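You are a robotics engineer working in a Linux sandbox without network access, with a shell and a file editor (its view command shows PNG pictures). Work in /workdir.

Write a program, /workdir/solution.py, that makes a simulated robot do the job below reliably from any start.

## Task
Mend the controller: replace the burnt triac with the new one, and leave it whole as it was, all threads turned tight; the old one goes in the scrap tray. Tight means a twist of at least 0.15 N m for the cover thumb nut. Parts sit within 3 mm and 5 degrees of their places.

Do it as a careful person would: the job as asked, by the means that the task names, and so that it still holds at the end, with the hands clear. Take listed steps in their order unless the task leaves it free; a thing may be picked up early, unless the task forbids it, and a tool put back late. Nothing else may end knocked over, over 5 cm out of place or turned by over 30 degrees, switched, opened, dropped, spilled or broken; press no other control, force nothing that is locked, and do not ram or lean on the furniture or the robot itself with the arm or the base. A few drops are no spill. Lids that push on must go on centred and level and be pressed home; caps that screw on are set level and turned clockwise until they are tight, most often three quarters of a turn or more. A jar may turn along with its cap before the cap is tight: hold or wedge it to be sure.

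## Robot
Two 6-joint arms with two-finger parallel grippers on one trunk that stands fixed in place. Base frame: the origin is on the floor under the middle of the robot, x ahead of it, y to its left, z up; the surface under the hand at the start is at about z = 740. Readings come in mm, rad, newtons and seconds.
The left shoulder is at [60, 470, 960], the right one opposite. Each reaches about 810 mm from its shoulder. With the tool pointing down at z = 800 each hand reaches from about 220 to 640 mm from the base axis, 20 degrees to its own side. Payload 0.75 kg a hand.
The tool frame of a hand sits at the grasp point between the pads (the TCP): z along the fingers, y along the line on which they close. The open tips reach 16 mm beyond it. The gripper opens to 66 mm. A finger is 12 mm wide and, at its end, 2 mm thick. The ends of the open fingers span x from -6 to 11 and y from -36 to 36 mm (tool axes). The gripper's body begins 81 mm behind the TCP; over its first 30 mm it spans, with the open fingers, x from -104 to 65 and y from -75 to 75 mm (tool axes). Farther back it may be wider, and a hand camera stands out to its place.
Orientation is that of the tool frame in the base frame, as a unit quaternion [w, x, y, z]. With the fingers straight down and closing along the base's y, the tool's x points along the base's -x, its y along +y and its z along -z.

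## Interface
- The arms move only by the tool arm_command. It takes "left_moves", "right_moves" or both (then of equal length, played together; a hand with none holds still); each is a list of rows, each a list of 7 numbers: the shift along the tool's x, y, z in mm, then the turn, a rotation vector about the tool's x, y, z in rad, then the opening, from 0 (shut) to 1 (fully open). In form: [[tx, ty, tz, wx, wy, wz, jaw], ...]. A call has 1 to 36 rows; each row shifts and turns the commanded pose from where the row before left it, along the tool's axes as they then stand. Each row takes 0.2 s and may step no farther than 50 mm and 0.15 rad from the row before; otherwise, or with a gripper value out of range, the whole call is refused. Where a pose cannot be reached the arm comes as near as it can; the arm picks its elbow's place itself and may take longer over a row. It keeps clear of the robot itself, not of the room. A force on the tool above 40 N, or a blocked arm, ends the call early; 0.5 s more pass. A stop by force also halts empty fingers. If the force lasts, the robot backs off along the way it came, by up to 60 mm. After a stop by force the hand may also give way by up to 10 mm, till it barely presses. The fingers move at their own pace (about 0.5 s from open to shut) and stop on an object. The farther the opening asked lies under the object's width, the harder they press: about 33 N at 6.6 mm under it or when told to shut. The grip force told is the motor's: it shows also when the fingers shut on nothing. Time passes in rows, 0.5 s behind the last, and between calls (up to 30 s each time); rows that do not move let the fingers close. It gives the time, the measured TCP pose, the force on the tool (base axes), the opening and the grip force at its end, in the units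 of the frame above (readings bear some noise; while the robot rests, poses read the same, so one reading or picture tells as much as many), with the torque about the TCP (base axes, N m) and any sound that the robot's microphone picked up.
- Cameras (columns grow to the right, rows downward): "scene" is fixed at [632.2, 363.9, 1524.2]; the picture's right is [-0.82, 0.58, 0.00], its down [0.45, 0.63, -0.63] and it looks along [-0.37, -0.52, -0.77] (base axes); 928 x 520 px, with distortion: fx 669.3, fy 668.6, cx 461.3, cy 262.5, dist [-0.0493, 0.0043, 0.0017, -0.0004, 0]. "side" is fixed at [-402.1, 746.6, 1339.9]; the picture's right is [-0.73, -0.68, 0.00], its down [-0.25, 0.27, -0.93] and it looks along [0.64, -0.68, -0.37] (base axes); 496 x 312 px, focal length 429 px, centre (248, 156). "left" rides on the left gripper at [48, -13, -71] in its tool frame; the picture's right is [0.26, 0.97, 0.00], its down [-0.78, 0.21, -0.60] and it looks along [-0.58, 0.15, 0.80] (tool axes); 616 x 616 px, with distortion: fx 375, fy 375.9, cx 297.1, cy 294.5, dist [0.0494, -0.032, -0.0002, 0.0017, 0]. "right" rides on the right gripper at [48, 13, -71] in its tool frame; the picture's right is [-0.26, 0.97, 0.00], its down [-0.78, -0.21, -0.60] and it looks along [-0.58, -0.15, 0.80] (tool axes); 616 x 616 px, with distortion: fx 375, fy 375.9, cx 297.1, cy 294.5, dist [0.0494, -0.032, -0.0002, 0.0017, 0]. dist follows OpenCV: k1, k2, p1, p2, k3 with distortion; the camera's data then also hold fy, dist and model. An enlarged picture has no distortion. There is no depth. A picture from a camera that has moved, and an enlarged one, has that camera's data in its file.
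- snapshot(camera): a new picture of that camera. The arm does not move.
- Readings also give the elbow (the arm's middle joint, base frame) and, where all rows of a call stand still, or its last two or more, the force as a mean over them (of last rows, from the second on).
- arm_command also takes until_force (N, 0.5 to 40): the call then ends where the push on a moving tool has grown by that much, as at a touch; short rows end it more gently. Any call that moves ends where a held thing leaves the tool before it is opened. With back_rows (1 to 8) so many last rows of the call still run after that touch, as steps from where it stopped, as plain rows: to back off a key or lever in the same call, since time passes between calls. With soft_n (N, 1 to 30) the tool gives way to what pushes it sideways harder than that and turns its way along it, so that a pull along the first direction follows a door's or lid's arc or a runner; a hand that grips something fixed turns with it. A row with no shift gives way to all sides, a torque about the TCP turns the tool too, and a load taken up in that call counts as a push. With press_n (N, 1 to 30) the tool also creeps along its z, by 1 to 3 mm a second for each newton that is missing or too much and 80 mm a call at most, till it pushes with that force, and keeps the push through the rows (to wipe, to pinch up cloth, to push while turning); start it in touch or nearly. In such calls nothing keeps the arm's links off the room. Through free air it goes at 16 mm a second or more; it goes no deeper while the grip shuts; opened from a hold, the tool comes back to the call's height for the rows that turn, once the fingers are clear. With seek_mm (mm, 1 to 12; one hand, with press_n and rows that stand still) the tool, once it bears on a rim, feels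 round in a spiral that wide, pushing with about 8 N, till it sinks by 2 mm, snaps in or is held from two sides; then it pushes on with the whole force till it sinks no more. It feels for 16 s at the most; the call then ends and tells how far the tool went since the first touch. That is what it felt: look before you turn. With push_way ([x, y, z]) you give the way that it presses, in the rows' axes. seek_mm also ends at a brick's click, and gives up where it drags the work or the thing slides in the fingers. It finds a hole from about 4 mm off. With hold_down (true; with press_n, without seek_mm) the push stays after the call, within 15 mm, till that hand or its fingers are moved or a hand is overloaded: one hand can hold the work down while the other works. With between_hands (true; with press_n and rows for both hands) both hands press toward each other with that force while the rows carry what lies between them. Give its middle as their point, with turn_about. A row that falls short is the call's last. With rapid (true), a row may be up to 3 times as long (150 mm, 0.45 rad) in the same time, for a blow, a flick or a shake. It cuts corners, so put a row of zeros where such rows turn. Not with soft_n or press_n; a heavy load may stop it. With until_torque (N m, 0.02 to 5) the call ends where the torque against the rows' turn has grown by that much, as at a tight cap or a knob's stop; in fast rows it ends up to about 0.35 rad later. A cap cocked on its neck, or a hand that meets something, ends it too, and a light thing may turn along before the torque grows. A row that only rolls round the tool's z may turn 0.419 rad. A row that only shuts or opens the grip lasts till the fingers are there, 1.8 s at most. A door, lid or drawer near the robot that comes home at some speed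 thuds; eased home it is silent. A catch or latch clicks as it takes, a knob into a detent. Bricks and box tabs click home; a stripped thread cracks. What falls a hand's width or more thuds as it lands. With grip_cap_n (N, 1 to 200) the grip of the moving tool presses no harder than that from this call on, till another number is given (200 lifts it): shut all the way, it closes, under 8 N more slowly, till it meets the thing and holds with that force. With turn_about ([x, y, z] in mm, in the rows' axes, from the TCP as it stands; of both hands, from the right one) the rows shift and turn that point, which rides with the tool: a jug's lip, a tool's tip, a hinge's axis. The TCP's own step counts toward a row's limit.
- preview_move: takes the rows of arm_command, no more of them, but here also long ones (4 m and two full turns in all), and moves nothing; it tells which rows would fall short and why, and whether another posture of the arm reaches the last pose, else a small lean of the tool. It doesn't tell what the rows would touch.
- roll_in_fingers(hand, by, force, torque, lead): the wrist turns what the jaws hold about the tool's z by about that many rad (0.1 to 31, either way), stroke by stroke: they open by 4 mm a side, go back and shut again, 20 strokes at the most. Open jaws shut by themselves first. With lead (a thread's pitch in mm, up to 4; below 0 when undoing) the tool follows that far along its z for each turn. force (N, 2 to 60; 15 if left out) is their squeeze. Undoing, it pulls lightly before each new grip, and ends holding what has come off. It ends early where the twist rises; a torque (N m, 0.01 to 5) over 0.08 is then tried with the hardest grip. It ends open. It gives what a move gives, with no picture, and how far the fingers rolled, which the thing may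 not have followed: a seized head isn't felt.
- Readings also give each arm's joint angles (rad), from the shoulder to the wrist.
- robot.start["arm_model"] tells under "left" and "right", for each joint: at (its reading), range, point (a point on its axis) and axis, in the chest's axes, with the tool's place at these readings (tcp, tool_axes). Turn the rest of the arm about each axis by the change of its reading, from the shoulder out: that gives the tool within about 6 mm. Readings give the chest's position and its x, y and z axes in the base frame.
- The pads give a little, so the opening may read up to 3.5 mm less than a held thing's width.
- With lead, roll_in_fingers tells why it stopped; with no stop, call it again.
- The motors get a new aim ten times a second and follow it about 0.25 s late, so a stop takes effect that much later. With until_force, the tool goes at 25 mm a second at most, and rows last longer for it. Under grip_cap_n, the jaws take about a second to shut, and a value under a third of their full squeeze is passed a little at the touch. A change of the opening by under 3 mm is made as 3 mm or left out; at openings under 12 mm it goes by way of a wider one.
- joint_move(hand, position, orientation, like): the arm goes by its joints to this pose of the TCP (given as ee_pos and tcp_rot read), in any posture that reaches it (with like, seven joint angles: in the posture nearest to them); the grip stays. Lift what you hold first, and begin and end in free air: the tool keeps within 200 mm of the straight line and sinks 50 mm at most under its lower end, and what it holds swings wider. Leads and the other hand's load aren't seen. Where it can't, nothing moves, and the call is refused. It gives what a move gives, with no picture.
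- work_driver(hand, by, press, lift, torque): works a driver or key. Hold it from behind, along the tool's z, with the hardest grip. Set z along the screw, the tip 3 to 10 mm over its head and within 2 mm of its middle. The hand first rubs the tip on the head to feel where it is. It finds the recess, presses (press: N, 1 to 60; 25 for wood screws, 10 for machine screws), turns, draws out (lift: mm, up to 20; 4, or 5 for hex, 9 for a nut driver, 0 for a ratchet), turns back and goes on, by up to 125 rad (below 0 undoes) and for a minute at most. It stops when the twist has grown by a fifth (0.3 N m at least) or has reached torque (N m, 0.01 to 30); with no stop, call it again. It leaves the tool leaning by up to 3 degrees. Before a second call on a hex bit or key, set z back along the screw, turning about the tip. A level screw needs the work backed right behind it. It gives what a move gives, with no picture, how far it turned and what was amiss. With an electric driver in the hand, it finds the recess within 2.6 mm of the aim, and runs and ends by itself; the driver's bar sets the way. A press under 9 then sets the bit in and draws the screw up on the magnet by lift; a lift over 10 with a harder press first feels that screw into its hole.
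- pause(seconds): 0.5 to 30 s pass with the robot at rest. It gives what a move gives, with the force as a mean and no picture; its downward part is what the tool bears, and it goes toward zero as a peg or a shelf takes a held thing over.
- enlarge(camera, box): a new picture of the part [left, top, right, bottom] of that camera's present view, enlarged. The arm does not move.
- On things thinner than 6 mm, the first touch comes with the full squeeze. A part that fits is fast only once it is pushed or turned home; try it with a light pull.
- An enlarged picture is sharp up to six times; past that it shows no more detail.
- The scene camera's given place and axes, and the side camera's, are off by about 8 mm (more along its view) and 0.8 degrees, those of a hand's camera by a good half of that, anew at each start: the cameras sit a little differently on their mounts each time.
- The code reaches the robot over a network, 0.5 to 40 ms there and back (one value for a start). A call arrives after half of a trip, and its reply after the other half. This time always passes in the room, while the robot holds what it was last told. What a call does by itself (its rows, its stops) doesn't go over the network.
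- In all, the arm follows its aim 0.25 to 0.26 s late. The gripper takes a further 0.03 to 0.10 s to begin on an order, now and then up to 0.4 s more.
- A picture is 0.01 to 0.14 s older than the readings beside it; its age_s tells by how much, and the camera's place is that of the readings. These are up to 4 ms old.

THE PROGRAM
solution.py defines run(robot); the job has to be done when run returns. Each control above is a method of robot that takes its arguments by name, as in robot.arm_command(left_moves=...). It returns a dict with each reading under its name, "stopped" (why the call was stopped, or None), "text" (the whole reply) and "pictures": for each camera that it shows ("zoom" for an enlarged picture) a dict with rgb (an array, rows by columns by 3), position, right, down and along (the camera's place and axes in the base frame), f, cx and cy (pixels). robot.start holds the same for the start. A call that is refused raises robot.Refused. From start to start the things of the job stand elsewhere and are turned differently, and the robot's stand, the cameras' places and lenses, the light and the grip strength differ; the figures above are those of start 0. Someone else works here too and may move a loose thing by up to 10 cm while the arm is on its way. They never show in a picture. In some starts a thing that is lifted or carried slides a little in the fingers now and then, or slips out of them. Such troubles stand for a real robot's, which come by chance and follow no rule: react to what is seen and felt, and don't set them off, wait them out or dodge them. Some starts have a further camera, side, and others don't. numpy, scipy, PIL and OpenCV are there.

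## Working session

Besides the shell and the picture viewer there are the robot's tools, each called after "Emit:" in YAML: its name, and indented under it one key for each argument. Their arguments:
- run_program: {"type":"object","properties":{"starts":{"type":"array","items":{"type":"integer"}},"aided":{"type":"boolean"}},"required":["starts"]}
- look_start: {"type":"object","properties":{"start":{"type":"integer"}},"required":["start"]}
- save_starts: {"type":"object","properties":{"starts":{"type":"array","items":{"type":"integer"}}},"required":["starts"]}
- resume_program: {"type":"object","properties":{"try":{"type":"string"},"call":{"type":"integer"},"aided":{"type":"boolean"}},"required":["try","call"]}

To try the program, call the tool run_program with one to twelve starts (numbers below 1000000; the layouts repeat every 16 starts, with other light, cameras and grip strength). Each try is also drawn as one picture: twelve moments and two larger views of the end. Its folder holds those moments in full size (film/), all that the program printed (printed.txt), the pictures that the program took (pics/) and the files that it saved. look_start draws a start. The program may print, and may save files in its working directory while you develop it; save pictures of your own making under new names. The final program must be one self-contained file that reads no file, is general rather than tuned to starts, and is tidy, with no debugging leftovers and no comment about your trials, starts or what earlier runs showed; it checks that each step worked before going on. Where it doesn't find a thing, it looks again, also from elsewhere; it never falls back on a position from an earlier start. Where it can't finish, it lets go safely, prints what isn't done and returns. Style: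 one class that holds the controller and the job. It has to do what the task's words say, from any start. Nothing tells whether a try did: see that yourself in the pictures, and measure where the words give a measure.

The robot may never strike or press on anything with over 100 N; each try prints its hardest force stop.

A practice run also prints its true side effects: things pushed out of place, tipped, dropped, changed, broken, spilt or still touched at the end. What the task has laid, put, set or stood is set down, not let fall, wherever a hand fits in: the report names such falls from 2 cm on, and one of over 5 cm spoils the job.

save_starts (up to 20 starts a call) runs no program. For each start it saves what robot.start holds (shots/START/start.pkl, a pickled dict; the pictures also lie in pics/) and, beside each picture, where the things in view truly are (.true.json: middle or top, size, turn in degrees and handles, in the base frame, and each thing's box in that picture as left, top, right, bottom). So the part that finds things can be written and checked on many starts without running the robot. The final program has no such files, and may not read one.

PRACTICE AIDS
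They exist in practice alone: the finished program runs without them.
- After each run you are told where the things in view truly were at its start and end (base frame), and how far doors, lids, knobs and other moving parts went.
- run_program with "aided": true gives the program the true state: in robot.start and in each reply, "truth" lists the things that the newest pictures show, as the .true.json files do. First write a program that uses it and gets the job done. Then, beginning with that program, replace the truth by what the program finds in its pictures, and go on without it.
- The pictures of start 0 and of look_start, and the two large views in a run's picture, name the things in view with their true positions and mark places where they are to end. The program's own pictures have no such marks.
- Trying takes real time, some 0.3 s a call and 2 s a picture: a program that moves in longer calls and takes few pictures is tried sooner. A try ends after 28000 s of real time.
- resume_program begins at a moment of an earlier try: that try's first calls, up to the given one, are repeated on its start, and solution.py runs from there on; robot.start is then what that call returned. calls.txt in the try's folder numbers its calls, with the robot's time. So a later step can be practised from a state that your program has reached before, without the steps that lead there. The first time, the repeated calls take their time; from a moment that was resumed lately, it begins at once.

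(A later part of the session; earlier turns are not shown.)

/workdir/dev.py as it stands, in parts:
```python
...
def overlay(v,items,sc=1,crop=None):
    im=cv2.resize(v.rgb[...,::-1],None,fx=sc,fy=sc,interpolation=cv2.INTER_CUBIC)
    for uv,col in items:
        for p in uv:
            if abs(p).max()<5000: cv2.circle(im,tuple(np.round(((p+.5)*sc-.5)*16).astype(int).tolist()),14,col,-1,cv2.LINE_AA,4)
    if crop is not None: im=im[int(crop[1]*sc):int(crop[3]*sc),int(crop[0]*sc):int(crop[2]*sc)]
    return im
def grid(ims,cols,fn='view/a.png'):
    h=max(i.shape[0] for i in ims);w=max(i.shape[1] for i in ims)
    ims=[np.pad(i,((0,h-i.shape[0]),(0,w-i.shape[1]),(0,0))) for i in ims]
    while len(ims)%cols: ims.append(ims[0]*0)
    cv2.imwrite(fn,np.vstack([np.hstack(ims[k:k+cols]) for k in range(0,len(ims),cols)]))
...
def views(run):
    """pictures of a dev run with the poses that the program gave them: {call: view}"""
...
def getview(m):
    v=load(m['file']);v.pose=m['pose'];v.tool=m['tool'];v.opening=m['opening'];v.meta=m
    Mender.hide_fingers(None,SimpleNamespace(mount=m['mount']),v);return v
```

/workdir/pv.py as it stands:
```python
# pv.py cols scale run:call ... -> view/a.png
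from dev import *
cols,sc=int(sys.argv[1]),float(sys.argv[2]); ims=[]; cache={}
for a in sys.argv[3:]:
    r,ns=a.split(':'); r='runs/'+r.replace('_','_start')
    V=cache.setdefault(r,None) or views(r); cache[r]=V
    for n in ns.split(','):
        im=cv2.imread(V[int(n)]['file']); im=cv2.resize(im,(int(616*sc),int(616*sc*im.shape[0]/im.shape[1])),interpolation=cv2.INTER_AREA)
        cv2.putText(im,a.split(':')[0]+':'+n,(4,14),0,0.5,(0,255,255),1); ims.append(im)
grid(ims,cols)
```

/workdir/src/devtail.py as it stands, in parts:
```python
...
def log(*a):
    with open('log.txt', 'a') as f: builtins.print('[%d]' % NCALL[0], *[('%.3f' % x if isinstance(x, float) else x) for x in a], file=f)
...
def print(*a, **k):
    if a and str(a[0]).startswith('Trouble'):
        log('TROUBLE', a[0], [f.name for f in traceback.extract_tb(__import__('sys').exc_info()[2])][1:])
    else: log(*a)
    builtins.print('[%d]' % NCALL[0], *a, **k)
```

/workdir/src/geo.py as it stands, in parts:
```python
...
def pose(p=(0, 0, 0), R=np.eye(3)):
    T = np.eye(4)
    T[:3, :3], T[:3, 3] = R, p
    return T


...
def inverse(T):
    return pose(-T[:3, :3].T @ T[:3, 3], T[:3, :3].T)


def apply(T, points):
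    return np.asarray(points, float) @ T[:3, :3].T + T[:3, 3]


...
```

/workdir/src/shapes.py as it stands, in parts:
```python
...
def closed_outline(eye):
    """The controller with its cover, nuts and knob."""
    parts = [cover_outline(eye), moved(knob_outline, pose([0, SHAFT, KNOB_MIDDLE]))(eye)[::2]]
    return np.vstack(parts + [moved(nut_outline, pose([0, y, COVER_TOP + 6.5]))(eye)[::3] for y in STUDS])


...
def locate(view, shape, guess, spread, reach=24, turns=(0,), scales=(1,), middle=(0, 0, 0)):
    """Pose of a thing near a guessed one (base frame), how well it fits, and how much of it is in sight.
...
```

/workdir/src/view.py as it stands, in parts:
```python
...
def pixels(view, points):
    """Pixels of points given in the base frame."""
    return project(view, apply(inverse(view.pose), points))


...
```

```bash
cd /workdir; python3 - <<'E'
import glob,collections,numpy as np,re
S=collections.defaultdict(list)
for d in glob.glob('runs/03[23]_*'):
    if d.endswith('start21'): continue
    k=0
    for l in open(d+'/log.txt'):
        w=l.replace('[',' ').replace(']',' ').split()
        if len(w)<2: continue
        if w[1]=='=====': step=int(w[2]);k=0
        elif w[1]=='controller': S[(step,'ctl',min(k,3))].append([float(w[2]),float(w[3]),float(w[6])]);k+=1
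        elif w[1]=='workplace': S[(step,'wp')].append([float(w[2]),float(w[3]),float(w[4])])
        elif w[1]=='controller?': S[(step,'c?')].append([float(w[2]),float(w[3]),0])
        elif w[1]=='mat': S[(step,'mat')].append([float(w[2]),float(w[3]),0])
        elif w[1]=='free?': S[(0,'free')].append([float(w[2]),float(w[3]),0])
        elif w[1]=='hold':
            i=3 if re.match(r'[\d.]+$',w[3]) else 4
            S[(0,'hold',w[i-1])].append([float(w[i]),float(w[i+1]),0])
        elif w[1]=='sight':
            i=3 if re.match(r'[\d.]+$',w[3]) else 4
            S[(0,'sight',' '.join(w[2:i]))].append([float(w[i]),float(w[i+1]),0])
np.set_printoptions(precision=2,suppress=True,linewidth=200)
for k in sorted(S,key=str):
    a=np.array(S[k]); print(k,len(a),'fit',np.sort(a[:,0])[:4],np.median(a[:,0]).round(2),'seen',np.sort(a[:,1])[:2],np.median(a[:,1]).round(2),'3rd',a[:,2].min(),a[:,2].max())
E
```

```text
(0, 'c?') 48 fit [0.65 0.66 0.66 0.66] 0.79 seen [0.66 0.66] 0.92 3rd 0.0 0.0
(0, 'free') 37 fit [42. 45. 45. 47.] 87.0 seen [0. 0.] 0.0 3rd 0.0 0.0
(0, 'hold', 'cover') 55 fit [0.93 0.93 0.94 0.95] 0.99 seen [0.69 0.69] 0.72 3rd 0.0 0.0
(0, 'hold', 'knob') 64 fit [0.72 0.72 0.74 0.75] 0.83 seen [0.75 0.76] 0.8 3rd 0.0 0.0
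(0, 'hold', 'nut') 149 fit [0. 0. 0. 0.] 0.91 seen [0. 0.] 0.83 3rd 0.0 0.0
(0, 'hold', 'triac') 124 fit [0.56 0.74 0.75 0.75] 0.99 seen [0.48 0.51] 0.67 3rd 0.0 0.0
(0, 'mat') 23 fit [0.84 0.94 0.94 0.95] 0.99 seen [0.4  0.43] 0.49 3rd 0.0 0.0
(0, 'sight', 'burnt triac') 22 fit [0.94 0.97 0.98 0.99] 1.0 seen [1. 1.] 1.0 3rd 0.0 0.0
(0, 'sight', 'cover') 23 fit [1. 1. 1. 1.] 1.0 seen [0.77 0.77] 0.8 3rd 0.0 0.0
(0, 'sight', 'knob') 24 fit [0.05 0.12 0.21 0.73] 0.81 seen [1. 1.] 1.0 3rd 0.0 0.0
(0, 'sight', 'left nut') 174 fit [0.69 0.7  0.73 0.74] 0.83 seen [0.82 0.86] 1.0 3rd 0.0 0.0
(0, 'sight', 'new triac') 59 fit [0.   0.68 0.78 0.79] 0.99 seen [1. 1.] 1.0 3rd 0.0 0.0
(0, 'sight', 'right nut') 182 fit [0.04 0.15 0.56 0.69] 0.83 seen [0.93 0.99] 1.0 3rd 0.0 0.0
(0, 'sight', 'tray') 44 fit [0.92 0.93 0.94 0.95] 1.0 seen [0.43 0.44] 0.64 3rd 0.0 0.0
(0, 'wp') 265 fit [0.78 0.79 0.79 0.79] 0.89 seen [0.53 0.55] 0.94 3rd 0.28 1.0
(10, 'ctl', 0) 22 fit [0.98 0.99 0.99 0.99] 0.99 seen [0.65 0.66] 0.68 3rd -0.9 0.56
(10, 'ctl', 1) 22 fit [0.91 0.94 0.94 0.94] 0.96 seen [0.66 0.66] 0.67 3rd -1.02 0.49
(10, 'ctl', 2) 13 fit [0.9  0.9  0.94 0.94] 0.95 seen [0.38 0.4 ] 0.62 3rd -0.23 1.27
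(10, 'ctl', 3) 9 fit [0.84 0.86 0.92 0.94] 0.97 seen [0.39 0.42] 0.67 3rd -0.96 1.27
(11, 'ctl', 0) 21 fit [1. 1. 1. 1.] 1.0 seen [0.32 0.32] 0.42 3rd -1.48 1.68
(11, 'ctl', 1) 21 fit [0.94 0.98 0.99 1.  ] 1.0 seen [0.27 0.27] 0.38 3rd -0.75 0.36
(11, 'ctl', 2) 12 fit [0.63 0.89 0.94 0.94] 0.95 seen [0.36 0.46] 0.58 3rd -0.07 6.97
(11, 'ctl', 3) 2 fit [0.74 1.  ] 0.87 seen [0.37 0.45] 0.41 3rd -0.37 -0.1
(12, 'c?') 2 fit [0.76 0.96] 0.86 seen [0.97 0.97] 0.97 3rd 0.0 0.0
(12, 'ctl', 0) 20 fit [0.3  0.53 0.89 0.89] 0.92 seen [0.52 0.53] 0.64 3rd -0.68 1.66
(12, 'ctl', 1) 20 fit [0.89 0.89 0.93 0.93] 0.94 seen [0.45 0.48] 0.59 3rd -0.84 0.31
(12, 'ctl', 2) 11 fit [0.61 0.72 0.73 0.74] 0.76 seen [0.58 0.58] 0.66 3rd -0.25 1.4
(13, 'ctl', 0) 20 fit [0.77 0.77 0.78 0.78] 0.8 seen [0.77 0.78] 0.81 3rd -2.62 0.59
(13, 'ctl', 1) 20 fit [0.76 0.76 0.78 0.78] 0.8 seen [0.77 0.78] 0.8 3rd -0.35 3.78
(13, 'ctl', 2) 1 fit [0.78] 0.78 seen [0.82] 0.82 3rd -0.13 -0.13
(13, 'ctl', 3) 1 fit [0.81] 0.81 seen [0.82] 0.82 3rd 0.6 0.6
(2, 'ctl', 0) 23 fit [0.89 0.89 0.89 0.89] 0.9 seen [0.77 0.77] 0.79 3rd -1.03 0.44
(2, 'ctl', 1) 23 fit [0.9 0.9 0.9 0.9] 0.91 seen [0.77 0.77] 0.82 3rd -0.07 1.66
(3, 'ctl', 0) 23 fit [0.82 0.83 0.83 0.83] 0.85 seen [0.43 0.44] 0.49 3rd -0.8 1.29
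(3, 'ctl', 1) 23 fit [0.7  0.72 0.72 0.72] 0.74 seen [0.61 0.67] 0.71 3rd -1.77 0.52
(3, 'ctl', 2) 23 fit [0.82 0.91 0.92 0.93] 0.93 seen [0.48 0.52] 0.56 3rd -0.01 1.29
(4, 'ctl', 0) 23 fit [0.91 0.91 0.91 0.91] 0.92 seen [0.78 0.8 ] 0.85 3rd -0.8 0.47
(5, 'c?') 2 fit [0.76 0.97] 0.86 seen [0.91 0.91] 0.91 3rd 0.0 0.0
(5, 'ctl', 0) 22 fit [0.9  0.9  0.91 0.91] 0.92 seen [0.39 0.4 ] 0.5 3rd -0.64 1.6
(5, 'ctl', 1) 1 fit [0.15] 0.15 seen [0.51] 0.51 3rd -0.13 -0.13
(5, 'ctl', 2) 1 fit [0.92] 0.92 seen [0.52] 0.52 3rd -1.31 -1.31
(6, 'ctl', 0) 22 fit [0.99 0.99 0.99 1.  ] 1.0 seen [0.76 0.77] 0.79 3rd -0.91 1.29
(6, 'ctl', 1) 1 fit [1.] 1.0 seen [0.78] 0.78 3rd -0.22 -0.22
(7, 'ctl', 0) 22 fit [0.94 0.94 0.95 0.97] 0.98 seen [0.84 0.84] 0.91 3rd -3.04 -0.45
(7, 'ctl', 1) 22 fit [0.93 0.94 0.94 0.95] 0.96 seen [0.5 0.5] 0.55 3rd -0.88 1.97
(8, 'ctl', 0) 22 fit [0.95 0.95 0.95 0.96] 0.97 seen [0.5  0.52] 0.56 3rd -0.91 0.95
(8, 'ctl', 1) 22 fit [0.96 0.97 0.97 0.98] 0.98 seen [0.36 0.37] 0.43 3rd -1.06 0.9
(8, 'ctl', 2) 11 fit [0.97 0.97 0.97 0.97] 0.98 seen [0.46 0.49] 0.51 3rd -0.26 3.39
(9, 'ctl', 0) 22 fit [0.93 0.93 0.93 0.94] 0.96 seen [0.87 0.88] 0.94 3rd -4.17 0.11
(9, 'ctl', 1) 22 fit [0.9  0.91 0.91 0.91] 0.94 seen [0.43 0.43] 0.48 3rd -1.5 1.01
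(9, 'ctl', 2) 22 fit [0.92 0.99 0.99 0.99] 1.0 seen [0.46 0.76] 0.79 3rd -0.55 2.84
(9, 'ctl', 3) 1 fit [1.] 1.0 seen [0.79] 0.78 3rd 2.09 2.09
```

```bash
cd /workdir; grep -A3 "===== \(2\|13\) " runs/033_start1/log.txt | grep controller; grep -A8 "===== \(2\|13\) " runs/033_start1/log.txt | grep "] controller"; cat > a32.py <<'E'
from dev import *
run='runs/033_start1';V=views(run);ims=[]
for n in map(int,sys.argv[1:]):
    v=getview(V[n]);f=locate(v,closed_outline,V[n]['box'],[4, 4, 2, .01, .01, .04], 30, (0, -0.05, 0.05));print(f.fit,f.seen)
    rows=closed_outline(apply(inverse(f.pose),v.pose[:3,3]))
    ims.append(overlay(v,[(pixels(v,apply(f.pose,rows[:,:3])),(0,0,255))],1.4))
grid(ims,2)
E
python3 - <<'E'
from dev import *
V=views('runs/033_start1'); print([k for k in V if k<75 or k>640])
E
```

```text
[48] ===== 2 bring the controller within reach
[50] controller 0.916 0.794 [ 1.26  0.22 -0.04 -0.05 -0.35 -0.1 ]
[637] ===== 13 put the controller back
[641] controller 0.809 0.804 [ 1.4   0.26 -0.05  0.05 -0.74  0.01]
[50] controller 0.916 0.794 [ 1.26  0.22 -0.04 -0.05 -0.35 -0.1 ]
[61] controller 0.931 0.819 [ 0.62  0.51  0.05 -0.02 -0.36 -0.03]
[641] controller 0.809 0.804 [ 1.4   0.26 -0.05  0.05 -0.74  0.01]
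[651] controller 0.806 0.804 [ 1.29  0.05 -0.01 -0.06 -0.56 -0.1 ]
[4, 6, 10, 12, 14, 16, 18, 20, 22, 24, 26, 28, 31, 33, 35, 37, 39, 42, 43, 45, 46, 50, 61, 65, 70, 641, 651]
```

```bash
cd /workdir; python3 a32.py 61 641
```

```text
0.9305135951661632 0.8193069306930693
0.808641975308642 0.8039702233250621
```

View /workdir/view/a.png

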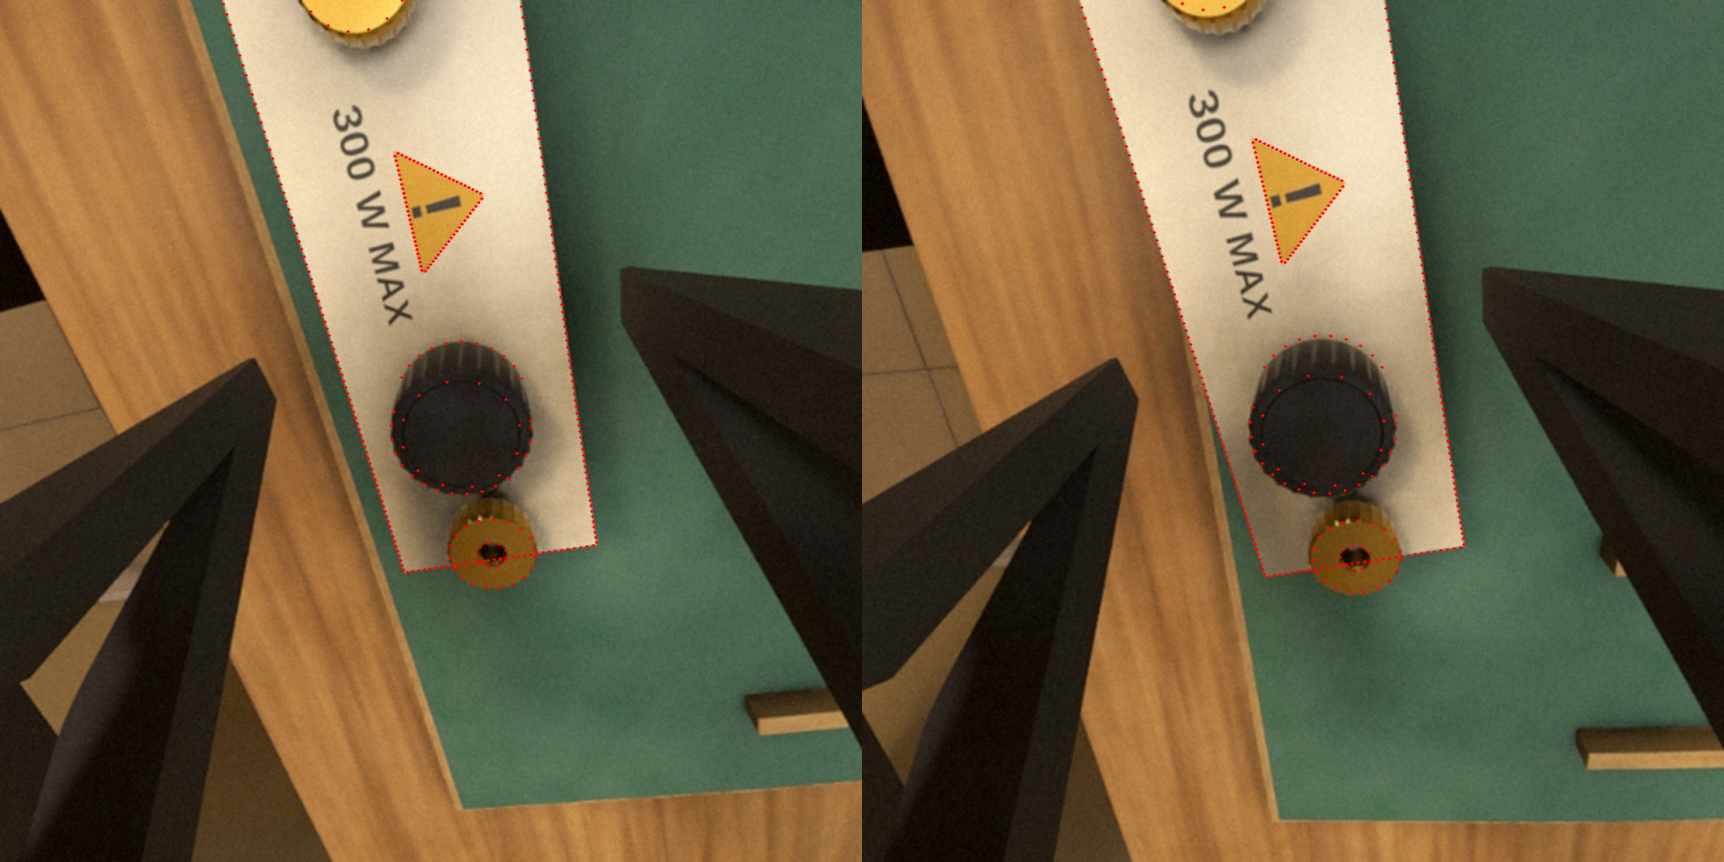

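```bash
cd /workdir; python3 - <<'E'
import glob,re,ast
for d in sorted(glob.glob('runs/03[23]_*')):
    out=[];mat=None
    for l in open(d+'/log.txt'):
        if '=====' in l: step=int(l.split()[2])
        if 'TRUTH' in l and step in(0,2,5,9,11,13):
            T=ast.literal_eval(l[l.index('TRUTH')+6:])
            h=[t for t in T if t[0].startswith('controller hou')]; m=[t for t in T if t[0].startswith('green')]
            if h and m: out.append('%d:(%d,%d,%d)'%(step,h[0][1][0]-m[0][1][0],h[0][1][1]-m[0][1][1],h[0][2]+90)); mat=m[0][1]
    print(d[5:],mat,' '.join(out))
E
```

```text
032_start0 [399, -96, 751] 0:(45,0,0) 2:(-2,-7,0) 5:(-9,-5,0) 9:(-9,-4,0) 11:(-10,-3,1) 13:(40,-4,1)
032_start10 [399, -97, 751] 0:(45,0,0) 2:(-10,-10,1)
032_start11 [399, -46, 751] 0:(45,0,0) 2:(-9,-47,0) 5:(-12,-47,0) 9:(-12,-47,0) 11:(-17,-51,-4) 13:(38,-1,1)
032_start12 [400, -46, 751] 0:(45,0,0) 2:(-12,-50,0) 5:(-16,-48,0) 9:(-17,-47,0) 11:(-20,-50,-1) 13:(44,-6,0)
032_start13 [400, -97, 751] 0:(45,0,0) 2:(0,-7,0) 5:(-3,-8,-1) 9:(-2,-7,-1) 11:(-4,-7,-2) 13:(39,-4,0)
032_start2 [400, -46, 751] 0:(45,0,0) 2:(-12,-46,1) 5:(-19,-44,-1) 9:(-20,-43,0) 11:(-15,-41,7) 13:(38,-3,1)
032_start3 [400, -96, 751] 0:(45,0,0) 2:(-11,-15,1) 5:(-18,-11,-1) 9:(-18,-11,-1) 11:(-19,-12,-1) 13:(40,-8,0)
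032_start4 [400, -97, 751] 0:(45,0,0) 2:(5,-7,0) 5:(-8,-3,-6) 9:(-9,-3,-6)
032_start5 [400, -47, 751] 0:(45,0,0) 2:(-11,-45,1) 5:(-12,-48,3) 9:(-12,-48,3) 11:(-14,-50,2) 13:(39,-4,0)
032_start7 [400, -46, 751] 0:(45,0,0) 2:(-12,-51,0) 5:(-26,-45,-9) 9:(-25,-45,-9) 11:(-35,-43,-15) 13:(42,-5,0)
032_start8 [400, -96, 751] 0:(45,0,0) 2:(-7,-5,-1) 5:(-10,-7,-1) 9:(-10,-7,-1) 11:(-12,-11,0) 13:(37,-4,1)
032_start9 [400, -96, 751] 0:(45,0,0) 2:(0,-6,-1) 5:(-5,-4,-3) 9:(-6,-4,-3) 11:(-8,-3,-6) 13:(40,-6,0)
033_start1 [450, -96, 751] 0:(45,0,0) 2:(-53,-8,0) 5:(-58,-10,3) 9:(-60,-7,5) 11:(-68,-7,8) 13:(39,-2,1)
033_start10 [400, -97, 751] 0:(45,0,0) 2:(-9,-9,0) 5:(-13,-11,1) 9:(-11,-10,1) 11:(-13,-14,-2) 13:(40,-5,0)
033_start14 [399, -96, 751] 0:(45,0,0) 2:(6,-5,0) 5:(3,-6,-1) 9:(3,-5,-1) 11:(-7,-8,0) 13:(43,-6,0)
033_start15 [400, -96, 751] 0:(45,0,0) 2:(-6,-6,0) 5:(-21,11,-16) 9:(-22,13,-16) 11:(-36,15,-16) 13:(40,-6,1)
033_start16 [400, -96, 751] 0:(45,0,0) 2:(0,-7,0) 5:(-4,-6,-1) 9:(-4,-5,0) 11:(-6,-13,0) 13:(38,-3,1)
033_start18 [400, -47, 751] 0:(45,0,0) 2:(-10,-52,1) 5:(-23,-55,6) 9:(-23,-55,7) 11:(-34,-55,3) 13:(43,-5,1)
033_start19 [400, -96, 751] 0:(45,0,0) 2:(-11,-13,1) 5:(-15,-13,0) 9:(-14,-13,0) 11:(-23,-18,0) 13:(42,-3,0)
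033_start21 [399, -47, 751] 0:(45,0,0)
033_start23 [400, -46, 751] 0:(45,0,0) 2:(-11,-51,0) 5:(-14,-52,-2) 9:(-15,-52,-2) 11:(-11,-196,-2)
033_start28 [400, -46, 751] 0:(45,0,0) 2:(-12,-50,1) 5:(-15,-49,0) 9:(-15,-50,0) 11:(-16,-50,-3) 13:(40,-3,1)
033_start4 [400, -96, 751] 0:(45,0,0) 2:(4,-7,-1) 5:(-5,-9,-1) 9:(-7,-5,0) 11:(-11,-5,5) 13:(40,-8,0)
033_start6 [350, -47, 751] 0:(45,0,0) 2:(-11,-31,1) 5:(-11,-31,-1) 9:(-11,-31,-1) 11:(-17,-30,3) 13:(39,-7,1)
```

```bash
cd /workdir; python3 - <<'E'
from dev import *
V=views('runs/032_start4'); print([(k,V[k]['file'].split('_')[-1]) for k in V if k>385])
E
grep -n "TROUBLE\|found\|spot\|sight" runs/032_start4/log.txt | tail -32 | cut -c1-170; python3 pv.py 3 0.9 032_4:406,425,436 033_23:577,582,585
```

```text
[(392, 'zoom.png'), (399, 'right.png'), (400, 'zoom.png'), (402, 'right.png'), (403, 'zoom.png'), (405, 'right.png'), (406, 'zoom.png'), (408, 'right.png'), (409, 'zoom.png'), (410, 'zoom.png'), (412, 'right.png'), (413, 'zoom.png'), (415, 'right.png'), (417, 'right.png'), (418, 'zoom.png'), (419, 'zoom.png'), (420, 'zoom.png'), (422, 'right.png'), (425, 'zoom.png'), (436, 'zoom.png'), (437, 'right.png'), (439, 'zoom.png'), (440, 'right.png'), (471, 'right.png'), (564, 'right.png'), (579, 'zoom.png'), (586, 'right.png'), (587, 'zoom.png'), (588, 'zoom.png'), (591, 'zoom.png'), (602, 'zoom.png'), (603, 'right.png'), (605, 'zoom.png'), (606, 'right.png')]
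29:[46]   spot new triac [328.44  60.32 757.83] 24.034 31.031 0.781 1.000
30:[46] found new triac [331.48  62.54 757.6 ] [-98.11 -44.84 -98.11]
101:[274] sight tray 1.000 0.627 [-0.09 -0.56  1.11 -0.09 -0.08  0.15]
104:[282] sight burnt triac 1.000 1.000 [-0.23 -0.1  -0.01 -0.1  -0.26  0.69]
105:[283] sight tray 1.000 0.695 [-0.01 -0.13  0.02 -0.02 -0.07 -0.  ]
110:[287] sight new triac 0.988 1.000 [-0.35 -0.49 -0.53 -0.15  0.1  -0.23]
115:[302] sight new triac 1.000 1.000 [ 1.26  2.87 -0.53 -0.26  0.06 -0.17]
133:[336] sight cover 1.000 0.834 [-0.19  0.23  0.46 -0.23 -0.29  0.09]
146:[360] sight right nut 0.798 1.000 [ 0.18  0.08  1.3   0.03 -0.03 -0.  ]
157:[385] TROUBLE Trouble: the right nut is not between the fingers. ['<lambda>', 'screw_on', 'regrip_nut']
158:[392] sight right nut 0.038 0.929 [-11.04   9.03   0.2   -0.    -0.    -0.  ]
159:[392] TROUBLE Trouble: the right nut is not where it was. ['<lambda>', 'screw_on', 'start_nut', 'take', 'find_again']
160:[400]   spot right nut [ 356.56 -214.41  756.33] 13.723 23.558 0.619 1.000
161:[403]   spot right nut [ 192.82 -408.72  756.33] 8.429 37.764 0.045 0.798
162:[406]   spot right nut [ 358.14 -209.05  756.33] 22.906 23.112 0.619 1.000
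163:[409]   spot right nut [ 276.09 -434.56  756.33] 17.840 26.891 0.000 1.000
164:[410]   spot right nut [ 363.23 -215.86  756.33] 6.725 13.859 0.190 0.750
165:[413]   spot right nut [ 361.35 -211.19  756.33] 17.275 23.241 0.646 0.774
166:[418]   spot right nut [ 194.49 -246.66  756.33] 5.904 48.616 0.094 0.762
167:[419]   spot right nut [ 357.99 -209.13  756.33] 22.732 23.637 0.631 1.000
168:[420]   spot right nut [ 193.36 -297.57  756.33] 7.387 13.569 0.088 0.679
169:[422] found right nut [ 354.48 -207.69  758.  ] [-0.  0. -0.]
170:[425] sight right nut 0.560 1.000 [ 3.46 -3.36 -0.7  -0.1   0.07  0.  ]
183:[464] TROUBLE Trouble: the right nut is not between the fingers. ['<lambda>', 'screw_on', 'regrip_nut']
200:[572] TROUBLE Trouble: the right nut is not between the fingers. ['<lambda>', 'screw_on', 'unscrew', 'regrip_nut']
201:[579] sight right nut 0.155 1.000 [-1.26 -5.05 -0.25 -0.    0.01  0.  ]
202:[579] TROUBLE Trouble: the right nut is not where it was. ['<lambda>', 'screw_on', 'start_nut', 'take', 'find_again']
203:[587]   spot right nut [ 477.88 -169.4   756.33] 22.435 23.396 0.869 1.000
204:[588]   spot right nut [455.56  13.11 756.33] 13.906 18.711 0.242 0.393
205:[588] found right nut [ 473.51 -169.28  758.06] [-0. -0. -0.]
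206:[591] sight right nut 0.857 1.000 [ 2.35 -0.74 -0.51 -0.13 -0.04  0.  ]
214:[607] TROUBLE Trouble: the right nut sits askew in the fingers. ['<lambda>', 'screw_on', 'start_nut']
```

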